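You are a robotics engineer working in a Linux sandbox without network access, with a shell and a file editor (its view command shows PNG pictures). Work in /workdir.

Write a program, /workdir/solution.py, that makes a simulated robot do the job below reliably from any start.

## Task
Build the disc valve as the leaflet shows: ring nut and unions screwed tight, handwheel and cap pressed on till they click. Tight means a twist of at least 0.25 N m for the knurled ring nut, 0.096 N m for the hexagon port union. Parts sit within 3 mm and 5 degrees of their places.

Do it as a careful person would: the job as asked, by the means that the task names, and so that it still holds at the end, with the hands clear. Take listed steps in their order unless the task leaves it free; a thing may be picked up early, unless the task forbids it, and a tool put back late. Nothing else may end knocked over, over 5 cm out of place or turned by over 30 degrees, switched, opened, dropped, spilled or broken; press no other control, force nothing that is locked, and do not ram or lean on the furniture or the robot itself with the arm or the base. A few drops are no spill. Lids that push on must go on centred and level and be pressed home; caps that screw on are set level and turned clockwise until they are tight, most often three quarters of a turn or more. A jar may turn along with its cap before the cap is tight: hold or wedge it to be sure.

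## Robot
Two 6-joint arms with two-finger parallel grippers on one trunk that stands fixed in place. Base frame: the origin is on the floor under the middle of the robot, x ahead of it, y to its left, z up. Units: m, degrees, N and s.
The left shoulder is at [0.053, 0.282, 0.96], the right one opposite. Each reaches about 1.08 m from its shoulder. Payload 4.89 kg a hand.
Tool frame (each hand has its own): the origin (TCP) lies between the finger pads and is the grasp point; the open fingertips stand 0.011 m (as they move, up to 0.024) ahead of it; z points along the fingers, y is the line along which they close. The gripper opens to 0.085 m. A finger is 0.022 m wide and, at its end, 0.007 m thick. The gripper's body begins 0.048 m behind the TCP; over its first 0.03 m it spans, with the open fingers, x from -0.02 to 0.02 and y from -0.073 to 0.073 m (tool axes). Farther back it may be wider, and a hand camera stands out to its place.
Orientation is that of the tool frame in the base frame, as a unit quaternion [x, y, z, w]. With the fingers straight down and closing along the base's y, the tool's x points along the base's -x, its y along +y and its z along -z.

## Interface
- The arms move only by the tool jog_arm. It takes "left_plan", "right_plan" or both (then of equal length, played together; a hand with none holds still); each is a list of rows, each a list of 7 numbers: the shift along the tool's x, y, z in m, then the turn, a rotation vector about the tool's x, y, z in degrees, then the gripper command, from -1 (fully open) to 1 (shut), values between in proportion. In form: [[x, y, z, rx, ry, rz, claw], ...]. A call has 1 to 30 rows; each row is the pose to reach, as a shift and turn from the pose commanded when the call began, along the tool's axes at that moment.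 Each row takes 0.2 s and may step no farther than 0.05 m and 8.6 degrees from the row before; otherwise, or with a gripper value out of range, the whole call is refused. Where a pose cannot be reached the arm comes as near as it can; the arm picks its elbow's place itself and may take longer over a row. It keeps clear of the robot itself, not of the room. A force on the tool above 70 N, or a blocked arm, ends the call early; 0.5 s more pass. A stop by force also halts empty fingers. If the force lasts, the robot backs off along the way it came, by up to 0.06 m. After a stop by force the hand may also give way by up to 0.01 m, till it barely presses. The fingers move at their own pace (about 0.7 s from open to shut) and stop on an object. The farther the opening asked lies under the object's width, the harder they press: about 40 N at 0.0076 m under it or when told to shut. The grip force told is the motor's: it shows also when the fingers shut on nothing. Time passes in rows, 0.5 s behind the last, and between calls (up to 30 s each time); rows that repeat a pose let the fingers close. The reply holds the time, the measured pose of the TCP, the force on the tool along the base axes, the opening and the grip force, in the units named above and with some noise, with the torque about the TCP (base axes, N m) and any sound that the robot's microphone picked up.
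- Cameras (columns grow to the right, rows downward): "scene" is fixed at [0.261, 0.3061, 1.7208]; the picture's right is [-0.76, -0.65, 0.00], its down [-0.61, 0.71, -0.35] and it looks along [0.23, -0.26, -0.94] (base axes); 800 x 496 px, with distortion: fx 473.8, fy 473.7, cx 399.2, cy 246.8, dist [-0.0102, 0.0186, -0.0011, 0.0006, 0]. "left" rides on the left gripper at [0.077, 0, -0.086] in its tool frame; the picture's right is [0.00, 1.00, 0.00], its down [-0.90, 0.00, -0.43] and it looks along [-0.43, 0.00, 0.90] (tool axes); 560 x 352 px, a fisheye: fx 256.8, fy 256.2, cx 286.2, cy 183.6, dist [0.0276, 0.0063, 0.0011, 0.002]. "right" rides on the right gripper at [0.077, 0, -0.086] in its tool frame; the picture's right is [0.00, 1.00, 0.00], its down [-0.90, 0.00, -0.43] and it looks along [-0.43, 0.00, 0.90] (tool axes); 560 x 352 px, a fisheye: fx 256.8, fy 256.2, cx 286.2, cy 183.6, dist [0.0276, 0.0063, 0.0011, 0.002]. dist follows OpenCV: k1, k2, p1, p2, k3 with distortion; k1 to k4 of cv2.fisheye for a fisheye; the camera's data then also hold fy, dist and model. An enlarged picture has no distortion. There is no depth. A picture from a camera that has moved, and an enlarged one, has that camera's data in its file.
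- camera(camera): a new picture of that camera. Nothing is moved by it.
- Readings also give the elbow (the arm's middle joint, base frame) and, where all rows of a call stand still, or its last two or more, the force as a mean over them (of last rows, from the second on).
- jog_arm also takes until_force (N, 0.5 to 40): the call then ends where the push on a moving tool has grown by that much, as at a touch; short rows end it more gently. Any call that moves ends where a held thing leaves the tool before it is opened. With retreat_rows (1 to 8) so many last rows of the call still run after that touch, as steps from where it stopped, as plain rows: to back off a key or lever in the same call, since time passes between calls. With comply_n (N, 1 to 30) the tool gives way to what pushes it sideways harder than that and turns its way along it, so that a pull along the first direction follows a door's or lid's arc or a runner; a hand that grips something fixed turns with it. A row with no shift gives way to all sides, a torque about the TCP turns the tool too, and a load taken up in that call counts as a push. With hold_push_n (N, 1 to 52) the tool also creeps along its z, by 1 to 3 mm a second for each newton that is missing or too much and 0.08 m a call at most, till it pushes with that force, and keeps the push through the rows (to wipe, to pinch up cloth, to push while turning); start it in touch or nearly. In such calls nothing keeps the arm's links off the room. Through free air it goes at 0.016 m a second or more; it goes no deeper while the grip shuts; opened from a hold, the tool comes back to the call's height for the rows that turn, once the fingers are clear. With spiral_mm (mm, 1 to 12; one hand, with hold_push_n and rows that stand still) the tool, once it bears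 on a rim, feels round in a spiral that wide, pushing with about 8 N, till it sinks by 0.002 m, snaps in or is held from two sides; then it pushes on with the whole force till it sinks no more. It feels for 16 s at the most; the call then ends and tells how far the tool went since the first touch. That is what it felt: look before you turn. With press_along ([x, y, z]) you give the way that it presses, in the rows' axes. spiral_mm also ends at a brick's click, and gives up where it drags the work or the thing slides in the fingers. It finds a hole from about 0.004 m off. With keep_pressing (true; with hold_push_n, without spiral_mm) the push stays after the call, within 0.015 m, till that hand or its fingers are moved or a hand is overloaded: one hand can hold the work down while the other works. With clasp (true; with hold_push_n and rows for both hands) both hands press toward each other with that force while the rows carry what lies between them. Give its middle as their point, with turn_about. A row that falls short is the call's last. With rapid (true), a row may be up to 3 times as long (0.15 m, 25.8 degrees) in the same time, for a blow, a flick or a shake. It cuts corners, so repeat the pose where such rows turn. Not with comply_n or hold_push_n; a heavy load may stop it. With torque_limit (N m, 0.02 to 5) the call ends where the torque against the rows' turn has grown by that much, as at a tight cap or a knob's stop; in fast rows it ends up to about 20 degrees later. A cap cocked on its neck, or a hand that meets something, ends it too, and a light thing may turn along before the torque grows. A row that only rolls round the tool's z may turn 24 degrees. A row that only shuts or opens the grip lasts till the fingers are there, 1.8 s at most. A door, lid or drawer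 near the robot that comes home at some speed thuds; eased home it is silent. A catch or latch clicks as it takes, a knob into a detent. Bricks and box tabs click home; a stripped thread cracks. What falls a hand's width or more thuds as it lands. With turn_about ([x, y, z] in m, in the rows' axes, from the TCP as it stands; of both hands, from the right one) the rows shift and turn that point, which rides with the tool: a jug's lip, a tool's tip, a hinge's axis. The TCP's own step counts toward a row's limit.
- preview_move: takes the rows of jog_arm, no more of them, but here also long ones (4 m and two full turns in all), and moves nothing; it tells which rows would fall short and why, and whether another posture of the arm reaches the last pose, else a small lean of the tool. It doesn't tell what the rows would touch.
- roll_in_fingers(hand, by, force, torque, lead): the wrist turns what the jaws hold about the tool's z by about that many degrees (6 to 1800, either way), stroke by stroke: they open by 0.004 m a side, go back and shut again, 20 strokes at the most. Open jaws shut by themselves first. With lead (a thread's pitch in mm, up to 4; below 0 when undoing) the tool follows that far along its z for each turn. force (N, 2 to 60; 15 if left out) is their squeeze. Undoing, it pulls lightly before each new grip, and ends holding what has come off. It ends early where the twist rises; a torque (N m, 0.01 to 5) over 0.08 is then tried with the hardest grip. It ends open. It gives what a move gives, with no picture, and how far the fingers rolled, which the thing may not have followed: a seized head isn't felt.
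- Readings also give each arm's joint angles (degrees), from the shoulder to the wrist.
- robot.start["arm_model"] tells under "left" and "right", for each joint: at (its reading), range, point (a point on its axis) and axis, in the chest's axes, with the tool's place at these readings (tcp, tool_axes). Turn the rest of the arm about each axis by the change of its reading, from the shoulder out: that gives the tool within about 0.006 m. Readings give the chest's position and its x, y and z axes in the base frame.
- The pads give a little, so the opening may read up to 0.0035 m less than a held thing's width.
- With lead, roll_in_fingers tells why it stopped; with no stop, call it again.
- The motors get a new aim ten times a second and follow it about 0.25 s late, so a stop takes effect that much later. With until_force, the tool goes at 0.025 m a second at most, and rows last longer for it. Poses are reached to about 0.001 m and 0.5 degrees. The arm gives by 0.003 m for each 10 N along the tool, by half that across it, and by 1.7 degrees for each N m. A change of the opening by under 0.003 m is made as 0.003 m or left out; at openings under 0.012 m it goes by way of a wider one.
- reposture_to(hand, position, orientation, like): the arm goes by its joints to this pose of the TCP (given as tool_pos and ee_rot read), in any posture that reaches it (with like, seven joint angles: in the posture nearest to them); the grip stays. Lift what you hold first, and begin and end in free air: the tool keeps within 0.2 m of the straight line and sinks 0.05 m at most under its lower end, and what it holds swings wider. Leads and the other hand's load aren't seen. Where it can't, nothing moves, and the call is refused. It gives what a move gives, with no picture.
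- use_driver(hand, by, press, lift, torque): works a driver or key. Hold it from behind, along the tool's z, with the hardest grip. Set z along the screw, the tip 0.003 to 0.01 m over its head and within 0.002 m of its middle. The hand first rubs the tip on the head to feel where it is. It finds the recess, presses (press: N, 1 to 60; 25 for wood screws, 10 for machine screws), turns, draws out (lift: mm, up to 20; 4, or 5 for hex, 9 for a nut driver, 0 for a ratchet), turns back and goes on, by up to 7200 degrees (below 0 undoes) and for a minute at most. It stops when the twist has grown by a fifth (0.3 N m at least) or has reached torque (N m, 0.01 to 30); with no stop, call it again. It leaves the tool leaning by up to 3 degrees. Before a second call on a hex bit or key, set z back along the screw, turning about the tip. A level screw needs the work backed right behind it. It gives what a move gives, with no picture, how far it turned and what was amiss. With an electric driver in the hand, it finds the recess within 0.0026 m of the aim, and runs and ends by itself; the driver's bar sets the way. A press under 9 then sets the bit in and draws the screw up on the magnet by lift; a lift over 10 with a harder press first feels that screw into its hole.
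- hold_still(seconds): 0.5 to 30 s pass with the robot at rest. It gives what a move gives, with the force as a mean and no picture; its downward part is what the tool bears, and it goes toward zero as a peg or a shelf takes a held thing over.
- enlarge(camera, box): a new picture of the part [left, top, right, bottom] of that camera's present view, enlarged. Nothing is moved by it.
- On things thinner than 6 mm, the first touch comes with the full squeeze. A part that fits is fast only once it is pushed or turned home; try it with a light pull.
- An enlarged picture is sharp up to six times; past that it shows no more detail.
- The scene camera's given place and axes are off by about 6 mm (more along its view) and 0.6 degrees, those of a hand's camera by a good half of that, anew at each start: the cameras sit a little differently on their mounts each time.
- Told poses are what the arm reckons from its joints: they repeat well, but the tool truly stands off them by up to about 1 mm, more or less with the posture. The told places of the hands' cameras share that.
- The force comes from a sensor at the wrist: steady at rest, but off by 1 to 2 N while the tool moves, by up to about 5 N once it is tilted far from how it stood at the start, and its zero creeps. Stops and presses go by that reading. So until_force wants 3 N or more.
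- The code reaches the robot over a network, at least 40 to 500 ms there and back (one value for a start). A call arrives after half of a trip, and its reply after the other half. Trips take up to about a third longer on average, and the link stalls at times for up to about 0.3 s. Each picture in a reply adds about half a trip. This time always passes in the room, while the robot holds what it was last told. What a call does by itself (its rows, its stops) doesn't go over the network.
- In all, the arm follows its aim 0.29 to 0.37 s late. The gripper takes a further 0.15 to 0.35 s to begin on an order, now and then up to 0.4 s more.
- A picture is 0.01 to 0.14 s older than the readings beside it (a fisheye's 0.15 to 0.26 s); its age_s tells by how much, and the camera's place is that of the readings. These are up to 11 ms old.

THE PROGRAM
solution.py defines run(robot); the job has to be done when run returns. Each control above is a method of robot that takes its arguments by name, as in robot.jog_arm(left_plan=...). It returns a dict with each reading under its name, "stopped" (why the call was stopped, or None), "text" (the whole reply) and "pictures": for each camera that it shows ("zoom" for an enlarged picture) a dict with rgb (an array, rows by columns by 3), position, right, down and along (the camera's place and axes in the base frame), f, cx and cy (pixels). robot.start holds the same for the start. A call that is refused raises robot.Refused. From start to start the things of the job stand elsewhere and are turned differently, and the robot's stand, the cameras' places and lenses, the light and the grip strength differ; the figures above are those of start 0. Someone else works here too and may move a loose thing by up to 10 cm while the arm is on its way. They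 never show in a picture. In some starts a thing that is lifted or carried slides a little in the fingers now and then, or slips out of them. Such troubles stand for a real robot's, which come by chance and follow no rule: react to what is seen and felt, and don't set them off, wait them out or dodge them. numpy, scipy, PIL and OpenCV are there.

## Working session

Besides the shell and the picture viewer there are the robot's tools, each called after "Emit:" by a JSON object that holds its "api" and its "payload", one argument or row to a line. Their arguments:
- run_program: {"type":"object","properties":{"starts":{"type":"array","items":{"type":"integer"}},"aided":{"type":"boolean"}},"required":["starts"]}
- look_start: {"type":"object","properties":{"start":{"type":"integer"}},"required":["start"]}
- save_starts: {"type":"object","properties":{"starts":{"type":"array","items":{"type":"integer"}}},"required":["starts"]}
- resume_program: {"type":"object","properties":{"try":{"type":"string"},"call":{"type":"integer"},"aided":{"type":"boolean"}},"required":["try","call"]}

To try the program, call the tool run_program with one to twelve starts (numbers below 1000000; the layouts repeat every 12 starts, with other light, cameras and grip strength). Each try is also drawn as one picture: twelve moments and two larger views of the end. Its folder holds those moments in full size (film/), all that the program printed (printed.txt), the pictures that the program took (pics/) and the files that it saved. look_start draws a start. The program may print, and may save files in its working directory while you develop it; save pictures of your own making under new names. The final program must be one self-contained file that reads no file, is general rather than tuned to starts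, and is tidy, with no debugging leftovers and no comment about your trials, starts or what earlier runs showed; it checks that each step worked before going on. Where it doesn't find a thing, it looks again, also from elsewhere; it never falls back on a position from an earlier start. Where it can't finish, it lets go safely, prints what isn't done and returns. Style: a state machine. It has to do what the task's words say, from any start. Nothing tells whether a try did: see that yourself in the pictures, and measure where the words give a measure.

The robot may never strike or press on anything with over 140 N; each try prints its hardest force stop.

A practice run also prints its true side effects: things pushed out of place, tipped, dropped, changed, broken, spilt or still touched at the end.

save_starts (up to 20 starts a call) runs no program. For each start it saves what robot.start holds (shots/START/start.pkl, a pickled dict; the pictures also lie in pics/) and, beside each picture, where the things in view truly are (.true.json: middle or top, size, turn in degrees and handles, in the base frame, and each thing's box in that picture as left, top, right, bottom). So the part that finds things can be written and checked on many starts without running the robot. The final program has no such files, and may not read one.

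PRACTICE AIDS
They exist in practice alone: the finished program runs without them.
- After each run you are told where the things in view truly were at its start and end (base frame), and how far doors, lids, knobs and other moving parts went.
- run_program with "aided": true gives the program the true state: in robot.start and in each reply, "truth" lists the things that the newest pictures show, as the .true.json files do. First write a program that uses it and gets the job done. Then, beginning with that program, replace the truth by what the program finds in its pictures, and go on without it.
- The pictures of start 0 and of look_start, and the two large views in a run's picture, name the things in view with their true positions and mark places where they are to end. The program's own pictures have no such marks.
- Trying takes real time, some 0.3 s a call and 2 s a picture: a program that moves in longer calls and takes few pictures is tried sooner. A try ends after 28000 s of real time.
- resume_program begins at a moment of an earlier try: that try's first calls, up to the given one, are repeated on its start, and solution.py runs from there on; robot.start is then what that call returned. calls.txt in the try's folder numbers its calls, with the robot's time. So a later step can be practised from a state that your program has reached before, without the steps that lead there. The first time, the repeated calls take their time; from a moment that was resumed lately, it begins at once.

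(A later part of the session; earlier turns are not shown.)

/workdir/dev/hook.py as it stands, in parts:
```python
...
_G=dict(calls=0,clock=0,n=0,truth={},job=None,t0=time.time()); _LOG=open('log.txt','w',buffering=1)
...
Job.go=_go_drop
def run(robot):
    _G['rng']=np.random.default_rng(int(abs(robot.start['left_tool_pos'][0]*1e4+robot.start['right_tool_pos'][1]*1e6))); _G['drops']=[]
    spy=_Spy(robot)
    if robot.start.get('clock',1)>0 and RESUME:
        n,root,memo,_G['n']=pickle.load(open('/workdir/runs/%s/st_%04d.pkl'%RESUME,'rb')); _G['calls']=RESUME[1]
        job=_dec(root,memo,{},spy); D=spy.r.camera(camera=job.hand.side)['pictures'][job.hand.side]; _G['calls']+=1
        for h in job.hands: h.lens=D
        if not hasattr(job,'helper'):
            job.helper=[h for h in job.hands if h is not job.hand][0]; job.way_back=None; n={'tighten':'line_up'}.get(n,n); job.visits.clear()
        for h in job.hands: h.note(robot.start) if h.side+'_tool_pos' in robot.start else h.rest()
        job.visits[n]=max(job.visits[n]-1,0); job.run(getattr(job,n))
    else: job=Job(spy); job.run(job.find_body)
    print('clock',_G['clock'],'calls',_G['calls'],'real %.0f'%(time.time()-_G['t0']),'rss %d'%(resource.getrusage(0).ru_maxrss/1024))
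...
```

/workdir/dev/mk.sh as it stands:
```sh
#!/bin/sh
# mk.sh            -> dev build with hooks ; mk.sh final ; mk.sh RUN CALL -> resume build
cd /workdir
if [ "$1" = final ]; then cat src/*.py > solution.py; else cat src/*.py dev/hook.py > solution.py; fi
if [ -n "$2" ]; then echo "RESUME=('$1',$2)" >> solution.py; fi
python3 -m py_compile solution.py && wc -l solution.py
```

```bash
cd /workdir && cat src/g_bench.py src/f_hand.py
```

```text
# ---------------------------------------------------------------- what stands on the bench

def seek_body(view, ground):
    """The pose and score of the valve body in a view straight down on a bench of about that height."""
    poses, fits = stances(BODY.shape, [0], np.arange(-0.08, 0.081, 0.02)), [(None, 0.0)]
    for spot in blue_spots(view, ground + BODY.shape.height):
        spot = spot - BODY.shape.height * UP
        coarse = view.coarse(spot, 3 * MM)
        found = scan(BODY.shape, poses, [coarse], [coarse.edge_maps], spot, 30 * MM, 3 * MM)
        fits.append(best_fit(BODY.shape, [pose for _, pose in found[:4]], [view], [4, 2.5, 1.5, 1],
                             [10, 10, 15, 0.02, 0.02, 3]))
    return max(fits, key=lambda fit: fit[1])


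def likeness(kind, pose, views):
    """How far (0 to 1) enough of such a thing at this pose shows in its tint, in the best of the views."""
    if not kind.tint:
        return 1.0
    shares = [(view.tinted(kind.tint) & view.cover(kind.shape, pose)).sum()
              / (cv2.contourArea(view.outline(kind.shape, pose)) + 1) for view in views]
    return min(1.0, max(shares) / 0.4)


class Thing:
    """One thing of a kind. Its pose is None while it is lost or held."""

    def __init__(self, kind):
        self.kind, self.shape = kind, kind.shape
        self.pose, self.score = None, 0.0
        self.seen_at = None  # where it was before it was lost

    @property
    def middle(self):
        return self.pose @ self.shape.middle


class Bench:
    """The things that the camera has found, and the search for them."""

    ANY_TILT = np.linspace(0, 180, 13)
    LEVEL = [5, 5, 0.1, 0.02, 0.02, 3]  # the slack of a thing that stands flat on the bench top

    def __init__(self, body):
        self.loose = [Thing(kind) for kind in FIXTURES + SMALL_THINGS]
        self.body = self.loose[FIXTURES.index(BODY)]
        self.body.pose = body
        self.top, self.facing = body.p[2], body.R
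        self.black = None  # the tints of the kit boards
        self.fitted = []  # their poses are in the body's frame
        self.decoys = []  # (kind, pose) of what looked like a thing from afar, but not from near by
        self.walls = []  # the room is taken to end where the leaflet leans back to
        self.footholds = [body.p[:2]]  # places that are known to be over the bench top

    def move(self, thing, group=None, pose=None):
        """Takes the thing out of its group, and puts it into another one at this pose."""
        for former in (self.loose, self.fitted):
            if thing in former:
                former.remove(thing)
        if group is not None:
            group.append(thing)
        thing.pose = pose

    def dismiss(self, thing):
        """Notes that what is at the thing's place is something else."""
        self.decoys.append((thing.kind, thing.pose))
        thing.seen_at = thing.middle if thing.seen_at is None else thing.seen_at
        thing.pose = None

    def riders(self, body, *but):
        """The shape and pose of the parts on the valve, with the body at this pose."""
        return [(t.shape, body @ t.pose) for t in self.fitted if body and t not in but]

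    def solids(self, *but):
        """The shape and pose of everything that is known."""
        return [(t.shape, t.pose) for t in self.loose if t.pose and t not in but] + self.riders(self.body.pose, *but)

    def room(self, points, solids, most=20 * MM, floor=True):
        """How far each point is from the solids and the bench top, up to the most."""
        room = np.minimum(points[..., 2] - self.top, most) if floor else np.full(points.shape[:-1], most)
        flat = points.reshape(-1, 3)
        low, high = flat.min(0, initial=9), flat.max(0, initial=-9)
        for shape, pose in solids:
            middle = pose @ shape.middle
            if norm(middle - np.clip(middle, low, high)) < shape.size + most:
                beyond = np.linalg.norm(points - middle, axis=-1) - shape.size
                near = beyond < most
                room[near] = np.minimum(room[near], np.maximum(shape.distance(pose.inv @ points[near]), beyond[near]))
        return room

    def align(self, view, kinds):
        """Corrects the camera of a far view, so that it shows such things where they are known to be."""
        known, seen = [], []
        for thing in (thing for thing in self.loose if thing.pose and thing.kind in kinds):
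            pose, score = refine(thing.shape, thing.pose, [view], [4, 2.5, 1.5, 1, 0.6], self.LEVEL, self.solids(thing))
            if score > thing.kind.sure and pose.gap(thing.pose)[0] < 8 * MM:
                marks = thing.shape.skin[::math.ceil(len(thing.shape.skin) / 8)]
                known += list(thing.pose @ marks)
                seen += list(unit(view.camera.inv @ (pose @ marks)))
        if known:
            view.camera = solve_camera(view.camera, np.array(known), np.array(seen))

    def take_stock(self, views, centre, reach, kinds, wanted=()):
        """Follows the known things of these kinds and seeks the lost ones, the wanted in any pose.

        A thing that shows neither at its place nor as far round it as it may be moved is taken to be hidden.
        """
        for view in views:
            boards = np.any([view.cover(t.shape, t.pose) for t in self.loose if t.pose and t.kind in BOARDS], axis=0)
            if view.black is None and (boards & view.shown).sum() > 3000:
                view.black = self.black = np.median(view.tints[boards & view.shown], axis=0)
        self.facing = self.body.pose.R if self.body.pose else self.facing
        things = [thing for thing in self.loose if thing.kind in kinds]
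        for thing in things:
            if thing.pose and any(view.shows(thing.middle) for view in views):
                former, thing.seen_at, thing.pose = thing.pose, thing.middle, None
                fits = [self.fit(thing.kind, former, views)]
                if fits[0][0] < thing.score - 0.1:
                    fits += [self.fit(thing.kind, former.shifted(5 * MM * level(60 * k)), views) for k in range(6)]
                self.adopt([thing], fits)
                self.seek([thing], views, thing.seen_at, 0.11, wanted)
                if not thing.pose and thing is not self.body:
                    thing.pose, thing.score = former, 0.0
        self.seek(things, views, centre, reach, wanted)

    def seek(self, things, views, centre, reach, wanted):
        """Seeks the lost ones of these things: the unions last, as any small clutter looks like them."""
        for unions, any_pose in itertools.product((False, True), repeat=2):
            lost = [thing for thing in things if not thing.pose and (thing.kind is UNION) == unions
                    and (thing.kind in wanted or not any_pose)]
            tilts = self.ANY_TILT if any_pose else [UNION.lying * unions]
            self.adopt(lost, [self.fit(kind, guess, views) for kind in dict.fromkeys(thing.kind for thing in lost)
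                              for guess in self.guesses(kind, tilts, views, centre, reach, BOARDS)])

    def suspect(self, thing, views, centre, reach):
        """Gives a lost thing its likeliest pose on anything, however poor the fit: it is worth a closer look."""
        guesses = self.guesses(thing.kind, self.ANY_TILT, views, centre, reach, SUPPORTS)
        self.adopt([thing], [self.fit(thing.kind, guess, views) for guess in guesses], 0.4)

    def guesses(self, kind, tilts, views, centre, reach, supports):
        """Poses at which the views show edges like those of this kind that nothing known explains."""
        shape, large, ground = kind.shape, kind in FIXTURES, np.array([*centre[:2], self.top])
        step = 3 * MM if large else 1.3 * MM
        below = [thing for thing in self.loose if thing.pose and thing.kind in supports and not large]
        known = self.solids(*below) + [(shape, pose) for other, pose in self.decoys if other is kind]
        coarse, maps = [view.coarse(ground, 1.1 * step) for view in views], []
        for view, small in zip(views, coarse):
            gate = cv2.dilate(np.uint8(view.tinted(kind.tint)), np.ones((11, 11)))
            gate = cv2.resize(gate, small.shown.shape[::-1], interpolation=cv2.INTER_NEAREST) > 0
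            for other, pose in known:
                gate &= ~small.cover(other, pose) & ~small.tracing(other, pose)
            maps.append(small.edge_maps * gate)
        poses = stances(shape, tilts, np.arange(0, max((t.shape.height for t in below), default=0) + MM, 8 * MM))
        if max(tilts) > 0:
            unexplained = [layers * ~np.any([view.tracing(t.shape, t.pose) for t in below], axis=0)
                           for view, layers in zip(coarse, maps)]
            return [pose for spot in busy_spots(coarse, unexplained, min(shape.size, 25 * MM), ground, reach, 4)
                    for pose in distinct(scan(shape, poses, coarse, maps, spot, shape.size, step), 6)]
        count = 1 if large else math.ceil(reach / 0.06)
        middles = ((np.arange(count) + 0.5) * 2 / count - 1) * reach
        found = [pair for x, y in itertools.product(middles, middles)
                 for pair in scan(shape, poses, coarse, maps, ground + [x, y, 0], reach / count, step)[:3]]
        return [pose for _, pose in sorted(found, key=lambda pair: -pair[0])[:10]]

    def fit(self, kind, guess, views):
        """The guess refined, and a score for how well edges and tint agree with the kind."""
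        if kind is BODY and angle(guess.R[:, 0], self.facing[:, 0]) > 90:
            guess = guess @ Pose(turn(UP, 180))
        slack, others = [3, 3, 6, 6, 6, 10], self.solids() + self.riders(kind is BODY and guess)
        if kind in FIXTURES:
            guess, slack = Pose(turn(UP, heading(guess.R[:, 0])), guess.p).at_height(self.top), self.LEVEL
        pose, score = refine(kind.shape, guess, views, [2.5, 1.5, 1, 0.6], slack, others)
        return score * likeness(kind, pose, views), kind, pose

    def adopt(self, things, fits, strictness=1.0):
        """Gives the lost things fits that rest on something: the best first, and those near where they were."""
        def merit(pair):
            thing, (score, _, pose) = pair
            return score - (0 if thing.seen_at is None else 0.5 * norm(pose @ thing.shape.middle - thing.seen_at))

        for thing, (score, kind, pose) in sorted(itertools.product(things, fits), key=merit, reverse=True):
            if (kind is thing.kind and not thing.pose and score > strictness * kind.sure
                    and (kind in FIXTURES or self.rests(thing, pose))):
                thing.pose, thing.score = pose, score
                if kind in SUPPORTS:
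                    self.footholds += list((pose @ kind.shape.skin)[::8, :2])
                elif kind is LEAFLET:
                    self.walls = self.walls or [(WALL, pose @ Pose(None, [0, 0.21, -1]))]
                elif score > 0.4 and kind is not UNION:
                    self.footholds.append(thing.middle[:2])

    def rests(self, thing, pose):
        """Whether at this pose the thing would lie on something, and in nothing."""
        shape = thing.shape
        crowded = any(norm(t.middle - pose @ shape.middle) < 0.5 * (t.shape.size + shape.size)
                      for t in self.loose if t.pose and t.kind not in FIXTURES and t is not thing)
        return not crowded and abs(self.room(pose @ shape.skin, self.solids(thing)).min()) < 6 * MM

    def close_fit(self, thing, views, reach):
        """The pose and score of the thing in close views, within reach of where it was thought to be."""
        shape, others = thing.shape, self.solids(thing)
        for view in views:  # the hand's shadow falls into close views, so any lightness passes there
            view.black = None if self.black is None else self.black * [0, 1, 1]

        def attempt(guesses):
            fits = [refine(shape, guess, views, [1.5, 1, 0.6, 0.4, 0.25], [3, 3, 3, 8, 8, 8], others)
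                    for guess in guesses]
            return max(((pose, score * likeness(thing.kind, pose, views) * self.rests(thing, pose))
                        for pose, score in fits), key=lambda fit: fit[1])

        pose, score = attempt([thing.pose])
        if score < 0.55 or angle(pose.z, UP) > 8:
            ground = np.array([*thing.middle[:2], self.top])
            heights = [0] + [t.shape.height for t in self.loose if t.pose and t.kind in SUPPORTS
                             and t.shape.distance(t.pose.inv @ ground) < reach]
            heights.append(max((thing.pose @ shape.skin)[:, 2].min() - self.top, 0))
            poses = stances(shape, self.ANY_TILT, np.unique(np.round(np.array(heights) / (4 * MM))) * 4 * MM)
            coarse = [view.coarse(ground, 1 * MM) for view in views]
            found = scan(shape, poses, coarse, [view.edge_maps for view in coarse], ground, reach, 1 * MM)
            pose, score = attempt([pose] + distinct([pair for pair in found[:150] if self.rests(thing, pair[1])], 10))
        if thing.kind is UNION:
            pose, score = attempt([pose, pose @ Pose(turn([1, 0, 0], 180), 24 * MM * UP)])
        if thing.kind is SEAT and pose.z[2] < 0:
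            pose = pose.turned(turn(pose.R[:, 0], 180), pose @ shape.middle)
        for tilt in (0, thing.kind.lying, 180):
            axis = turn(np.cross(UP, pose.z), tilt) @ UP
            if angle(axis, pose.z) < 5:
                guess = pose.turned(turn_onto(pose.z, axis), pose @ shape.middle)
                settled = refine(shape, guess, views, FINE, [2, 2, 2, 0.02, 0.02, 5], others)
                pose = settled[0] if settled[1] > score - 0.05 else pose
        return pose, score

    def follow_neighbours(self, thing, views):
        """Corrects the poses of what stands next to the thing, from close views of it."""
        for other in self.loose:
            if (other.pose and other is not thing and other.kind not in (LEAFLET, BODY)
                    and other.shape.distance(other.pose.inv @ thing.middle) < 38 * MM):
                slack = [1.5, 1.5, 0.1, 0.02, 0.02, 0.2] if other.kind in FIXTURES else [1.5, 1.5, 1.5, 3, 3, 3]
                pose, score = refine(other.shape, other.pose, views, [2.5, 1.5, 1, 0.6], slack, self.solids(other))
                if score > other.kind.sure + 0.1:
                    other.pose = pose

    def follow_body(self, view):
        """Corrects the body's pose from a close view; tells whether the body was about where expected."""
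        body = self.body
        guesses = [body.pose.turned(turn(UP, change), body.pose.p) for change in (0, -6, 6, -14, 14)]
        pose, score = best_fit(body.shape, guesses, [view], [3, 2] + FINE, [3, 3, 0.2, 0.02, 0.02, 3],
                               self.solids(body))
        if score > BODY.sure:
            body.pose = Pose(turn(UP, heading(pose.R[:, 0])), pose.p).at_height(self.top)
        return score > BODY.sure

    def follow_part(self, part, view, place, heights):
        """Measures how the part sits at that place of the valve; tells whether it is there, and upright."""
        body, shape = self.body.pose, part.shape
        guesses = [body @ Pose(turn(UP, spin), [place, 0, height * MM]) for height in heights
                   for spin in np.arange(0, shape.period or 1, 10)]
        attempt = lambda tilt: best_fit(shape, guesses, [view], FINE, [0.3, 0.3, 6, tilt, tilt, 10], self.solids(part))
        pose, score = attempt(3)
        if angle(pose.z, UP) > 2 and (upright := attempt(0.3))[1] > score - 0.05:
            pose, score = upright
        pose = body.inv @ pose
        seen = score > part.kind.sure + 0.1 and norm(pose.p[:2] - [place, 0]) < 2 * MM and angle(pose.z, UP) < 8
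        if seen:
            part.pose = pose
        return seen


# ---------------------------------------------------------------- one arm with its gripper and camera

def camera_of(picture):
    axes = np.stack([picture["right"], picture["down"], picture["along"]], 1)
    return Pose(Rotation.from_matrix(axes).as_matrix(), picture["position"])


class Hand:
    """Turns poses into rows for one arm, and keeps its latest readings."""

    WIDEST = 0.085

    def __init__(self, robot, side):
        self.robot, self.side = robot, side
        self.linkage = Linkage(robot.start, side)
        self.clicks = self.knocks = 0
        self.note(robot.start)
        self.lens = robot.start["pictures"][side]
        self.told_mount = self.mount = self.pose.inv @ camera_of(self.lens)
        self.claw = -1.0
        self.idle_force, self.idle_torque = self.force, self.torque
        self.load = self.held = None  # the shape in the fingers, and its pose in the tool frame

    def note(self, reply):
        side = self.side
        self.pose = Pose(Rotation.from_quat(reply[side + "_ee_rot"]).as_matrix(), reply[side + "_tool_pos"])
        self.opening = reply[side + "_opening"]
        self.force = np.array(reply.get(side + "_mean force", reply[side + "_contact_force"]))
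        self.torque = np.array(reply[side + "_wrist_torque"])
        self.stopped = reply.get("stopped")
        self.knocks += bool(re.search(r"passed its limit|blocked", self.stopped or ""))
        self.clicks += bool(re.search(r"heard:.*(snap|click)", reply.get("text", "")))

    @property
    def yaw(self):
        return heading(self.pose.R[:, 1]) - 90

    def play(self, poses, **options):
        """Runs through the poses, a row each; tells whether the arm got to the end unstopped."""
        base = self.pose
        for first in range(0, len(poses), 30):
            steps = [base.inv @ pose for pose in poses[first:first + 30]]
            rows = [[*step.p.tolist(), *Rotation.from_matrix(step.R).as_rotvec(degrees=True).tolist(), self.claw]
                    for step in steps]
            self.note(self.robot.jog_arm(**{self.side + "_plan": rows}, **options))
            base = base @ steps[-1]
            distance, degrees = base.gap(self.pose)
            if self.stopped or distance > 20 * MM or degrees > 10:
                return False
        return "hold_push_n" in options or (distance < 5 * MM and degrees < 3)

    def way_to(self, goal, step, start=None):
        """Poses straight to the goal, rolling the way that keeps the wrist within its range."""
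        start = start or self.pose
        for laps in (0, 1, -1):
            poses = start.line_to(goal, step, 8.0, laps)
            if np.abs(np.diff(self.linkage.solve([start] + poses)[0], axis=0)).max() < 45:
                return poses
        return None

    def glide(self, goal, step=0.02, rest=0, **options):
        poses = self.way_to(goal, step)
        return poses is not None and self.play(poses + [goal] * rest, **options)

    def rise(self, by):
        """Goes straight up; where the hand has pressed, that takes more than one try."""
        goal = self.pose.shifted(by * UP)
        return any(self.glide(goal, 10 * MM) for _ in range(3))

    def feel_towards(self, goal, force):
        """Creeps to the goal; tells whether it touched something on the way."""
        return not self.glide(goal, 3 * MM, until_force=force)

    def rolls(self, degrees, step):
        """Poses that roll the tool clockwise about its own axis."""
        count = max(1, math.ceil(abs(degrees) / step))
        return [self.pose @ Pose(turn(UP, degrees * (k + 1) / count)) for k in range(count)]

    def grip(self, opening):
        claw = float(np.clip(1 - 2 * opening / self.WIDEST, -1, 1))
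        if abs(claw - self.claw) > 1e-3:
            self.claw = claw
            self.play([self.pose])

    def let_go(self, opening):
        self.grip(opening)
        self.load = self.held = None

    def carrying(self, goal, R):
        """The tool pose, turned as little from R as may be, that has the load's axis and middle at the goal's."""
        R = turn_onto(R @ self.held.z, goal.z) @ R
        return Pose(R, goal @ self.load.middle - R @ (self.held @ self.load.middle))

    def bear_down(self, force, **options):
        """Pushes down with this force, yielding to what pushes the fingers aside; tells whether it bears."""
        for share in (0.5, 1, 1):
            aside = 0.15 * MM * (self.force - self.idle_force) * [1, 1, 0] * (share > 0.5)
            self.play([self.pose.shifted(aside)] * 7, hold_push_n=share * force,
                      press_along=(-self.pose.R[2]).tolist(), **options)
        return (self.force - self.idle_force)[2] > 0.6 * force

    def rest(self):
        self.note(self.robot.hold_still(seconds=0.5))

    def tare(self, count=1):
        """Notes what the wrist's sensor reads in free air, as the mean of so many readings."""
        readings = []
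        for _ in range(count):
            self.rest()
            readings.append((self.force, self.torque))
        self.idle_force, self.idle_torque = np.mean(readings, axis=0)

    @property
    def twist(self):
        """The clockwise torque that the upright hand exerts."""
        return (self.torque - self.idle_torque)[2]

    def twist_to(self, torque, **options):
        """Turns clockwise in small steps until three readings show that torque; tells whether they about do."""
        twists = [0.0] * 3
        while len(twists) < 30 and sorted(twists)[-3] < torque:
            step = 5.5 * torque if twists[-1] < torque else 0.2
            require(self.play(self.rolls(step, step) * 4, **options), "the hand was stopped in turning")
            twists.append(self.twist)
        return sorted(twists)[-3] > 0.87 * torque

    def snap(self, point, radius):
        """An enlarged picture of the ball round the point."""
        frame, camera = np.array(self.lens["rgb"].shape[1::-1]), self.pose @ self.mount
        half = self.lens["f"] * math.atan(radius / norm(point - camera.p))
        half = int(np.clip(half, frame[0] / 14, frame[1] / 2))
        middle = np.clip(np.round(to_pixels(self.lens, camera.inv @ point)), half, frame - half).astype(int)
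        box = [*(middle - half).tolist(), *(middle + half).tolist()]
        picture = self.robot.enlarge(camera=self.side, box=box)["pictures"]["zoom"]
        self.pose = Pose(camera_of(picture).R @ self.told_mount.R.T, self.pose.p)
        return picture

    def blockers(self):
        load = [(self.load, self.pose @ self.held)] if self.load else []
        return [(gripper(self.opening), self.pose), *load]

    def view(self, point, radius):
        picture = self.snap(point, radius)
        return View(picture["rgb"], picture["f"], (picture["cx"], picture["cy"]), self.pose @ self.mount,
                    self.blockers())

    def map_view(self, point, reach, pixel_size):
        """A view straight down on the square round the point; a fine one is made of four pictures."""
        if 2 * reach / pixel_size < 600:
            pictures = [self.snap(point, reach)]
        else:
            pictures = [self.snap(point + 0.62 * reach * level(self.yaw + 45 + 90 * k), 0.53 * reach)
                        for k in range(4)]
        view = overhead(pictures, self.pose @ self.mount, point, reach, pixel_size)
        view.blockers = self.blockers()
        return view

    def viewpoint(self, point, yaw, lean, distance):
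        """The tool pose that has the point in the middle of the picture."""
        camera = Pose(tool_axes(yaw, lean)) @ self.mount
        return Pose(tool_axes(yaw, lean), point - distance * camera.z - camera.p)

    def lookout(self, point, yaw, aside=0.0):
        """The tool pose from which the camera overlooks the bench round the point."""
        eye = point + 0.54 * UP + 0.03 * level(yaw) + aside * level(yaw + 90)
        return Pose(tool_axes(yaw, -10), eye - tool_axes(yaw, -10) @ self.mount.p)

    def yaw_for_wrist(self, point, degrees):
        """The yaw at which the upright tool has its wrist that far clockwise of the middle of its range."""
        yaws = np.arange(0, 360, 2.0)
        wrist = self.linkage.solve([Pose(tool_axes(yaw), point) for yaw in yaws])[0][:, 5]
        return yaws[np.abs(self.linkage.roll_sign * (wrist - self.linkage.limits[5].mean()) - degrees).argmin()]

    def parked(self, swing):
        """The tool pose with the arm drawn straight back from how it began, and swung outwards by so many degrees."""
        base = self.linkage.points[0]
        yaw = heading(self.linkage.axes[1]) - 90 + np.sign(base[1]) * swing
        return Pose(tool_axes(yaw), base + 0.27 * level(yaw) + self.linkage.offsets[2] * level(yaw + 90) + 0.23 * UP)
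```

```bash
cd /workdir && cat src/h_plan.py src/a_base.py
```

```text
# ---------------------------------------------------------------- planning grasps and moves

@dataclasses.dataclass
class Grasp:
    """A tool pose at which the fingers shut on that width, and how the hand gets there."""

    tool: Pose
    width: float
    opening: float = 0.0
    hover: Pose = None


def fan(step):
    """Angles round the circle, the smallest first."""
    return sorted(np.arange(-180, 180, step), key=abs)


class Planner:
    """Finds poses and routes that the arm reaches and that keep clear of all known things."""

    HOVER = 36 * MM
    STEEPEST = 57

    def __init__(self, hand, bench, other, tools):
        """Plans for one hand, while the other hand may be at any of these tool poses."""
        self.hand, self.bench = hand, bench
        self.caution = 0.0  # room that the arm's links keep on top of the usual
        _, _, links, radii = other.linkage.solve(tools)
        x, _, z = other.linkage.points[0]
        self.robot = [(Slab(230, 1100, (z - 0.15) / MM), Pose(None, [x, 0, 0]))]
        radii[:Linkage.UPPER_ARM] += 22 * MM
        self.robot += [(Balls(centres, radii), Pose()) for centres in links]
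        self.robot += [(gripper(other.opening), tool) for tool in tools]

    def reaches(self, tools, solids, in_passing=False):
        """Which of the poses the arm gets to with its links in free air; in passing it needs less to spare."""
        _, margin, centres, radii = self.hand.linkage.solve(tools)
        moving = slice(Linkage.UPPER_ARM, None)
        room = self.bench.room(centres[:, moving], solids + self.robot + self.bench.walls, 0.13) - radii[moving]
        degrees, distance = (1, 6 * MM) if in_passing else (5, 12 * MM + self.caution)
        return (margin > degrees) & (room.min(1) > distance)

    def room(self, tool, opening, solids):
        """The least room that the gripper has at this pose."""
        model = gripper(opening)
        return (self.bench.room(tool @ model.skin, solids + self.robot + self.bench.walls) - model.margins).min()

    def is_free(self, tools, solids, margin, in_passing=False):
        """Whether the hand as it is, with its load, has that much room at all these poses."""
        hand = self.hand
        return self.reaches(tools, solids, in_passing).all() and all(
            self.room(tool, hand.opening, solids) > margin
            and (not hand.load or self.bench.room((tool @ hand.held) @ hand.load.skin, solids).min() > margin)
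            for tool in tools)

    def route(self, goal):
        """Rows to the goal: straight if that is free, else up, across and down, as low as may be; or None."""
        hand, start, solids = self.hand, self.hand.pose, self.bench.solids()
        step = 22 * MM if hand.load else 35 * MM
        lowest = self.bench.top + (90 * MM if norm((goal.p - start.p)[:2]) > 40 * MM else 0)
        highest = max(start.p[2], goal.p[2], lowest)
        legs = [(start, goal)] if min(start.p[2], goal.p[2]) > lowest else []
        legs += [(start.at_height(highest + rise), goal.at_height(highest + rise))
                 for rise in (0, 0.015, 0.03, 0.05, 0.08, 0.12, 0.18, 0.26)]
        for first, last in legs:
            samples = hand.way_to(last, 12 * MM, first)
            if samples and self.is_free([first] + samples, solids, 10 * MM, in_passing=True):
                up = start.line_to(first, 15 * MM, 8) + [first] if start.gap(first)[0] > MM else []
                down = [last] + last.line_to(goal, 15 * MM, 8) if last.gap(goal)[0] > MM else []
                return up + hand.way_to(last, step, first) + down + [goal] * 2
        return None

    def viewpoint(self, point, lean, distance, yaw, *but):
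        """A free pose with a clear sight of the point, as like the one asked for as may be."""
        hand, solids = self.hand, self.bench.solids()
        marks = point + np.array([15 * MM * UP + 12 * MM * level(90 * k) for k in range(4)])
        for farther, share, change in itertools.product((0, 0.04, 0.1), (1, 0.5), fan(30)):
            tool = hand.viewpoint(point, yaw + change, share * lean, distance + farther)
            if (self.is_free([tool], solids, 14 * MM)
                    and in_sight(marks, (tool @ hand.mount).p, self.bench.solids(*but)).all()):
                return tool
        raise Trouble("there is no place to look from")

    def lookout(self, point, yaw, aside):
        """A free pose from which to overlook the bench round the point."""
        for change in fan(30):
            tool = self.hand.lookout(point, yaw + change, aside)
            if self.is_free([tool], self.bench.solids(), 14 * MM):
                return tool
        raise Trouble("there is no place to overlook the bench from")

    def sweep(self, point, opening):
        """The yaw from which the upright tool can roll farthest clockwise at this point, and how far."""
        bench, first = self.bench, self.hand.yaw_for_wrist(point, -150)
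        others = bench.solids(bench.body, *bench.fitted)
        tools = [Pose(tool_axes(first - degrees), point) for degrees in range(0, 301, 10)]
        runs, count = ndimage.label(self.reaches(tools, others)
                                    & [self.room(tool, opening, others) > 0 for tool in tools])
        require(count, "there is no room to turn the hand")
        longest = np.flatnonzero(runs == np.bincount(runs)[1:].argmax() + 1)
        return first - 10.0 * longest[0], 10.0 * (longest[-1] - longest[0])

    def uprights(self, point, yaws, opening, *but):
        """The upright tool at this point, at those of the yaws that leave room to roll on a little."""
        solids, found = self.bench.solids(*but), []
        for yaw in yaws:
            tools = [Pose(tool_axes(yaw - degrees), point) for degrees in (0, 20, 40, 60)]
            wrist = self.hand.linkage.solve(tools)[0][:, 5]
            if (self.reaches(tools, solids).all() and np.ptp(wrist) < 90
                    and min(self.room(tool, opening, solids) for tool in tools[:2]) > 0):
                found.append(tools[0])
        require(found, "there is no room for the fingers")
        return found

    def steadying(self):
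        """Rows that bring the shut fingertips, leaning outwards, to 8 mm over an end of the body; or None."""
        body, solids = self.bench.body.pose, self.bench.solids()
        for lean, change, end, side, facing in itertools.product((45, 55, 35), (0, 25, -25, 50, -50), *[(1, -1)] * 3):
            R = tool_axes(heading(facing * end * body.R[:, 0]) + change, -facing * lean)
            tip = np.array([-facing * 11 * MM, 0, tip_reach(0)])
            hover = Pose(R, body @ (np.array([52 * end, 14 * side, 32]) * MM) - R @ tip)
            entry = hover.shifted(0.03 * UP - 0.07 * hover.z)
            last = entry.line_to(hover, 10 * MM, 8)
            if self.is_free([hover.shifted(-4 * MM * UP)], solids, 2 * MM) and self.is_free(last, solids, 4 * MM):
                way = self.route(entry)
                if way and self.is_free(way, solids, 8 * MM, in_passing=True):
                    return way + last + [hover] * 2
        return None

    def approach(self, grasp, thing, pose):
        """Completes the grasp with an opening and a hover pose, or gives None if it cannot be made."""
        others, itself, tool = self.bench.solids(thing), [(thing.shape, pose)], grasp.tool
        shut = gripper(grasp.width + 1 * MM)
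        if (self.room(tool, grasp.width, others) < 0.6 * MM
                or thing.shape.distance((pose.inv @ tool) @ shut.skin).min() < -0.5 * MM):
            return None
        for play, back in itertools.product((14, 10, 7, 5), (UP, -tool.z)):
            opening = grasp.width + play * MM
            way = [tool.shifted(share * self.HOVER * back) for share in (0, 0.15, 0.35, 0.6, 1)]
            if (all(self.room(at, opening, others + itself) > 0.8 * MM for at in way)
                    and self.reaches(way + [tool.shifted(0.08 * UP)], others).all()):
                return Grasp(tool, grasp.width, opening, way[-1])
        return None

    def grasp_from_above(self, thing, pose):
        """The roomiest grasp along the thing's axis: the one by which it is fitted."""
        if angle(pose.z, UP) > 50:
            return None
        width, tips = (size * MM for size in thing.kind.hold)
        first = heading(pose.R[:, 0]) + 15
        yaws = sorted(first + np.arange(0, 360, 30 if thing.kind is HANDWHEEL else 15),
                      key=lambda yaw: abs(wrap(yaw - self.hand.yaw)))
        found = []
        for yaw in yaws:
            tool = Pose(turn_onto(UP, pose.z) @ tool_axes(yaw), pose @ ((tips + tip_reach(width)) * UP))
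            if grasp := self.approach(Grasp(tool, width), thing, pose):
                spare = self.room(tool, grasp.opening + 4 * MM, self.bench.solids(thing))
                found.append((min(spare, 2 * MM) + grasp.opening - width, grasp))
                if found[-1][0] > 15.5 * MM:
                    break
        return max(found, key=lambda pair: pair[0], default=(0, None))[1]

    def pinches(self, thing, pose):
        """Grasps across the thing or from end to end, each with how well the pads bear on it (mm)."""
        spread, frames = np.linspace(-1, 1, 5)[:, None], []
        standing = abs(pose.z[2]) > 0.94
        for yaw in np.arange(0, 360, 22.5) if standing else heading(pose.z) + np.array([0, 180]):
            for lean in (-55, -45, -35, -20, 0, 20, 35, 45, 55) if standing else range(-55, 56, 5):
                R = tool_axes(yaw, lean)
                R = turn_onto(R[:, 1], R[:, 1] - pose.z * (pose.z @ R[:, 1])) @ R
                frames += [(R, width, (low + high) / 2, spread * (high - low) / 2 * pose.z @ R)
                           for width, low, high in thing.kind.bands]
        for along in (pose.z, -pose.z) if abs(pose.z[2]) < 0.5 else ():
            R, height = tool_axes(heading(along) - 90), thing.shape.height / MM
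            frames.append((turn_onto(R[:, 1], along) @ R, height, height / 2, spread * [5, 0, 0]))
        for R, width, height, line in frames:
            for aside, depth in itertools.product(np.arange(-12, 13, 1.5), (1, 2, 3, 4, 5.5, 7, 10)):
                inset = np.minimum(depth - line[:, 2], 11 - np.abs(aside + line[:, 0]))
                place = np.array([aside * MM, 0, tip_reach(width * MM) - depth * MM])
                yield (np.clip(inset, 0, 6).mean(),
                       Grasp(Pose(R, pose @ (height * MM * UP) - R @ place), width * MM))

    def turnings(self, thing, pose, tilts):
        """Grasps that can bring the thing to one of the tilts on level ground, the surest first.

        With each comes the thing's orientation there.
        """
        found, known = [], {}
        foot = (pose @ thing.shape.skin)[:, 2].min()
        for bearing, grasp in self.pinches(thing, pose):
            R, key = grasp.tool.R, (grasp.tool.R.tobytes(), grasp.width)
            if key not in known:
                known[key] = self.droop(R, grasp.width), []
                for tilt, sign in itertools.product(tilts, (1, -1)):
                    swing = turn_onto(pose.z, turn(R[:, 1] * [1, 1, 0], sign * tilt) @ UP)
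                    if angle(swing @ R[:, 2], -UP) < self.STEEPEST and (tilt or sign > 0):
                        droop = max(self.droop(swing @ R, grasp.width + play) for play in (0, 12 * MM))
                        low = (thing.shape.skin @ (swing @ pose.R)[2]).min() + droop
                        known[key][1].append((tilt, swing, low))
            droop, swings = known[key]
            for tilt, swing, low in swings:
                spare = min(grasp.tool.p[2] - droop - max(self.bench.top, foot - 16 * MM),
                            swing[2] @ (grasp.tool.p - pose.p) - low)
                if bearing > 1.0 and spare > 0.9 * MM:
                    steep = max(angle(R[:, 2], -UP), angle(swing @ R[:, 2], -UP))
                    merit = bearing + min(spare / MM, 2) / 2 - 0.03 * steep - 0.08 * abs(tilt - tilts[0])
                    found.append((merit, grasp, swing @ pose.R))
        return [entry[1:] for entry in sorted(found, key=lambda entry: -entry[0])]

    @staticmethod
    def droop(R, opening):
        """How far the gripper reaches below its TCP."""
        return (gripper(opening).margins - gripper(opening).skin @ R[2]).max()

    def open_spots(self, thing, near):
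        """Level places with room round them, the best for a thing that is now near that point first."""
        bench, size = self.bench, thing.shape.size
        line = np.arange(-0.26, 0.26, 8 * MM)
        grid = np.stack(np.meshgrid(line, line, [0]), -1).reshape(-1, 3) + [*bench.body.pose.p[:2], bench.top]
        outline = cv2.convexHull(np.float32(bench.footholds))
        inland = np.array([cv2.pointPolygonTest(outline, point[:2].tolist(), True) for point in grid]) > 15 * MM
        grounds = [(grid[inland], None)]
        for board in (t for t in bench.loose if t.pose and t.kind in BOARDS):
            points = grid + board.shape.height * UP
            sunk = board.pose.inv @ (points - 8 * MM * UP)
            ring = [0 * UP] + [0.6 * size * level(45 * k) for k in range(8)]
            grounds.append((points[np.all([board.shape.distance(sunk + out) < -4 * MM for out in ring], 0)], board))
        rated, doubtful = [], [(kind.shape, pose) for kind, pose in bench.decoys]
        for points, board in grounds:
            room = bench.room(points + 8 * MM * UP, bench.solids(thing, board) + doubtful, 0.06, floor=False)
            merit = np.minimum(room, size + 30 * MM) - 0.12 * np.linalg.norm(points - near, axis=1)
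            rated += zip(merit[room > size + 6 * MM], points[room > size + 6 * MM])
        spots = []
        for _, point in sorted(rated, key=lambda pair: -pair[0]):
            if len(spots) < 14 and all(norm(point - other) > 30 * MM for other in spots):
                spots.append(point)
        return spots

    def settings(self, thing, R, held, width, spots):
        """Poses on the spots, turned from R about the vertical, at which the hand can leave the thing."""
        others, shape = self.bench.solids(thing), thing.shape
        for spot in spots:
            x, y, _ = R @ shape.middle
            first = Pose(R, spot - [x, y, (shape.skin @ R[2]).min()])
            poses = [first.turned(turn(UP, change), spot) for change in fan(20)]
            tools = [pose @ held.inv for pose in poses]
            able = self.reaches(tools, others) & self.reaches([tool.shifted(0.08 * UP) for tool in tools], others)
            for pose, tool in itertools.compress(zip(poses, tools), able):
                if (self.room(tool, width + 12 * MM, others) > 0.5 * MM
                        and self.room(tool.shifted(3 * MM * UP), width + 18 * MM, others) > 3 * MM):
                    yield pose

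    def able_turnings(self, thing, pose, tilts, most):
        """Those turnings whose grasps can be made, at most two for each width and orientation of the tool."""
        made = collections.Counter()
        for grasp, R in self.turnings(thing, pose, tilts):
            key = grasp.tool.R.tobytes(), grasp.width
            if made.total() < most and made[key] < 2:
                if grasp := self.approach(grasp, thing, pose):
                    made[key] += 1
                    yield grasp, R

    def righting(self, thing, pose, most=8):
        """A grasp, and the pose to set the thing down in so that it ends upright; or None."""
        tilts = [tilt for tilt in (0, 12, 24) if tilt <= thing.kind.steady]
        spots = self.open_spots(thing, pose.p)
        for grasp, R in self.able_turnings(thing, pose, tilts, most):
            settings = self.settings(thing, R, grasp.tool.inv @ pose, grasp.width, spots)
            for rest in itertools.islice(settings, 20):
                stood = Pose(None, [*rest.p[:2], (rest @ thing.shape.skin)[:, 2].min()])
                if self.grasp_from_above(thing, stood):
                    return grasp, rest
        return None

    def fitting(self, kind, site, held, width, yaw):
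        """The tool pose, near that yaw, that has the held thing upright at the site; or None."""
        solids = self.bench.solids()
        for change in fan(15):
            R = turn_onto(tool_axes(yaw + change) @ held.z, UP) @ tool_axes(yaw + change)
            tool = Pose(R, site - R @ held.p)
            way = [tool.shifted(height * MM * UP) for height in (kind.let_go, kind.entry + 12)]
            if self.reaches(way, solids).all() and self.room(way[0], width + 5 * MM, solids) > -1.5 * MM:
                return tool
        return None

    def headway(self, thing, pose, site, most):
        """A grasp that fits the thing or rights it, and where to set it down in that case; or None."""
        if grasp := self.grasp_from_above(thing, pose):
            return grasp, None
        if thing.kind.steady >= 0:
            return self.righting(thing, pose, most)
        for grasp, _ in self.able_turnings(thing, pose, [0], 3 * most):
            if self.fitting(thing.kind, site, grasp.tool.inv @ pose, grasp.width, self.hand.yaw):
                return grasp, None
        return None

    def plan(self, thing, site):
        """The next grasp on the thing, and where to set it down; None there means: fit it.

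        A thing that allows no headway is laid on its side where it does. Failing that it is moved into
        the open as it is; if it is upturned, any open place will do.
        """
        if plan := self.headway(thing, thing.pose, site, 8):
            return plan
        spots, fallback = self.open_spots(thing, thing.pose.p), None
        for tilt in (thing.kind.lying, angle(thing.pose.z, UP)):
            for grasp, R in self.able_turnings(thing, thing.pose, [tilt], 3):
                for spot in spots[:6]:
                    settings = self.settings(thing, R, grasp.tool.inv @ thing.pose, grasp.width, [spot])
                    for rest in itertools.islice(settings, 0, None, 3):
                        fallback = fallback or (grasp, rest)
                        if tilt > 150 or self.headway(thing, rest, site, 2):
                            return grasp, rest
            if fallback:
                return fallback
        raise Trouble(f"the {thing.kind.name} cannot be grasped where it lies")
"""Builds the disc valve of the leaflet with one hand and its camera."""
import collections
import dataclasses
import functools
import itertools
import math
import re

import cv2
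import numpy as np
from scipy import ndimage, optimize
from scipy.spatial.transform import Rotation

MM = 0.001
UP = np.array([0.0, 0.0, 1.0])


class Trouble(Exception):
    """A step did not go as planned; the state machine decides what follows."""


def require(condition, complaint):
    if not condition:
        raise Trouble(complaint)


# ---------------------------------------------------------------- geometry

def unit(v):
    v = np.asarray(v, float)
    return v / np.maximum(np.linalg.norm(v, axis=-1, keepdims=True), 1e-12)


def norm(v):
    return float(np.linalg.norm(v))


def angle(a, b):
    """Degrees between two directions."""
    return math.degrees(math.acos(np.clip(unit(a) @ unit(b), -1, 1)))


def heading(v):
    return math.degrees(math.atan2(v[1], v[0]))


def level(degrees):
    """The horizontal unit vector with this heading."""
    return np.array([math.cos(math.radians(degrees)), math.sin(math.radians(degrees)), 0.0])


def wrap(degrees, period=360.0):
    return (degrees + period / 2) % period - period / 2


def turn(axis, degrees):
    return Rotation.from_rotvec(unit(axis) * degrees, degrees=True).as_matrix()


def turn_onto(a, b):
    """The shortest rotation that takes direction a to direction b."""
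    axis = np.cross(a, b)
    if norm(axis) < 1e-9:
        axis = np.cross(a, [1.0, 0.3, 0.1])
    return turn(axis, angle(a, b))


def tool_axes(yaw, lean=0.0):
    """Fingers down and camera facing the heading yaw; a positive lean raises the fingers that way."""
    return turn(UP, yaw) @ turn([0, 1, 0], -lean) @ np.diag([-1.0, 1.0, -1.0])


class Pose:
    """A rigid frame: axes R (columns) and origin p."""

    def __init__(self, R=None, p=None):
        self.R = np.eye(3) if R is None else np.array(R, float)
        self.p = np.zeros(3) if p is None else np.array(p, float)

    def __matmul__(self, other):
        if isinstance(other, Pose):
            return Pose(self.R @ other.R, self.R @ other.p + self.p)
        return np.asarray(other, float) @ self.R.T + self.p

    @property
    def inv(self):
        return Pose(self.R.T, -self.R.T @ self.p)

    @property
    def z(self):
        return self.R[:, 2]

    def shifted(self, by):
        return Pose(self.R, self.p + by)

    def at_height(self, z):
        return Pose(self.R, [*self.p[:2], z])

    def turned(self, R, about):
        return Pose(R @ self.R, about + R @ (self.p - about))

    def nudged(self, step):
        """Shifted by step[:3] and turned about its origin by the rotation vector step[3:] (radians)."""
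        return Pose(Rotation.from_rotvec(step[3:]).as_matrix() @ self.R, self.p + step[:3])

    def gap(self, other):
        """Distance and angle (degrees) to another pose."""
        return norm(other.p - self.p), math.degrees(Rotation.from_matrix(self.R.T @ other.R).magnitude())

    def line_to(self, other, step, step_degrees, laps=0):
        """Poses on the straight way to another pose, that one included, with extra laps about z."""
        local = self.R.T @ other.R
        swing = turn_onto(UP, local[:, 2])
        roll = heading((swing.T @ local)[:, 0]) + 360 * laps
        swing = Rotation.from_matrix(swing).as_rotvec(degrees=True)
        count = max(1, math.ceil(norm(other.p - self.p) / step),
                    math.ceil(math.hypot(norm(swing), roll) / step_degrees))
        shares = np.arange(1, count + 1) / count
        turns = (Rotation.from_rotvec(np.outer(shares, swing), degrees=True)
                 * Rotation.from_rotvec(np.outer(shares, UP * roll), degrees=True)).as_matrix()
        return [Pose(self.R @ R, self.p + s * (other.p - self.p)) for s, R in zip(shares, turns)]
```

```bash
cd /workdir && python3 - <<'E'
import re
s=open('dev/hook.py').read()
a=s.index('DROP=0'); b=s.index('def run(robot):')
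s=s[:a]+s[b:]
s=s.replace("    _G['rng']=np.random.default_rng(int(abs(robot.start['left_tool_pos'][0]*1e4+robot.start['right_tool_pos'][1]*1e6))); _G['drops']=[]\n","")
open('dev/hook.py','w').write(s)
E
sed -i '1s/.*/"""Builds the disc valve of the leaflet. One hand finds and fits the parts; the other steadies the body."""/' src/a_base.py
dev/mk.sh; grep -c DROP solution.py; free -m; df -h /workdir | tail -1; grep -h "rss" runs/026_start15/log.txt | tail -1; cp -r src /tmp/src_027
```

```text
2268 solution.py
0
               total        used        free      shared  buff/cache   available
Mem:            3984         338        3466          13         417        3646
Swap:              0           0           0
/dev/vda        252G  4.2G   77G   6% /
1300.5 == finish  call 645 real 2305 rss 463
```

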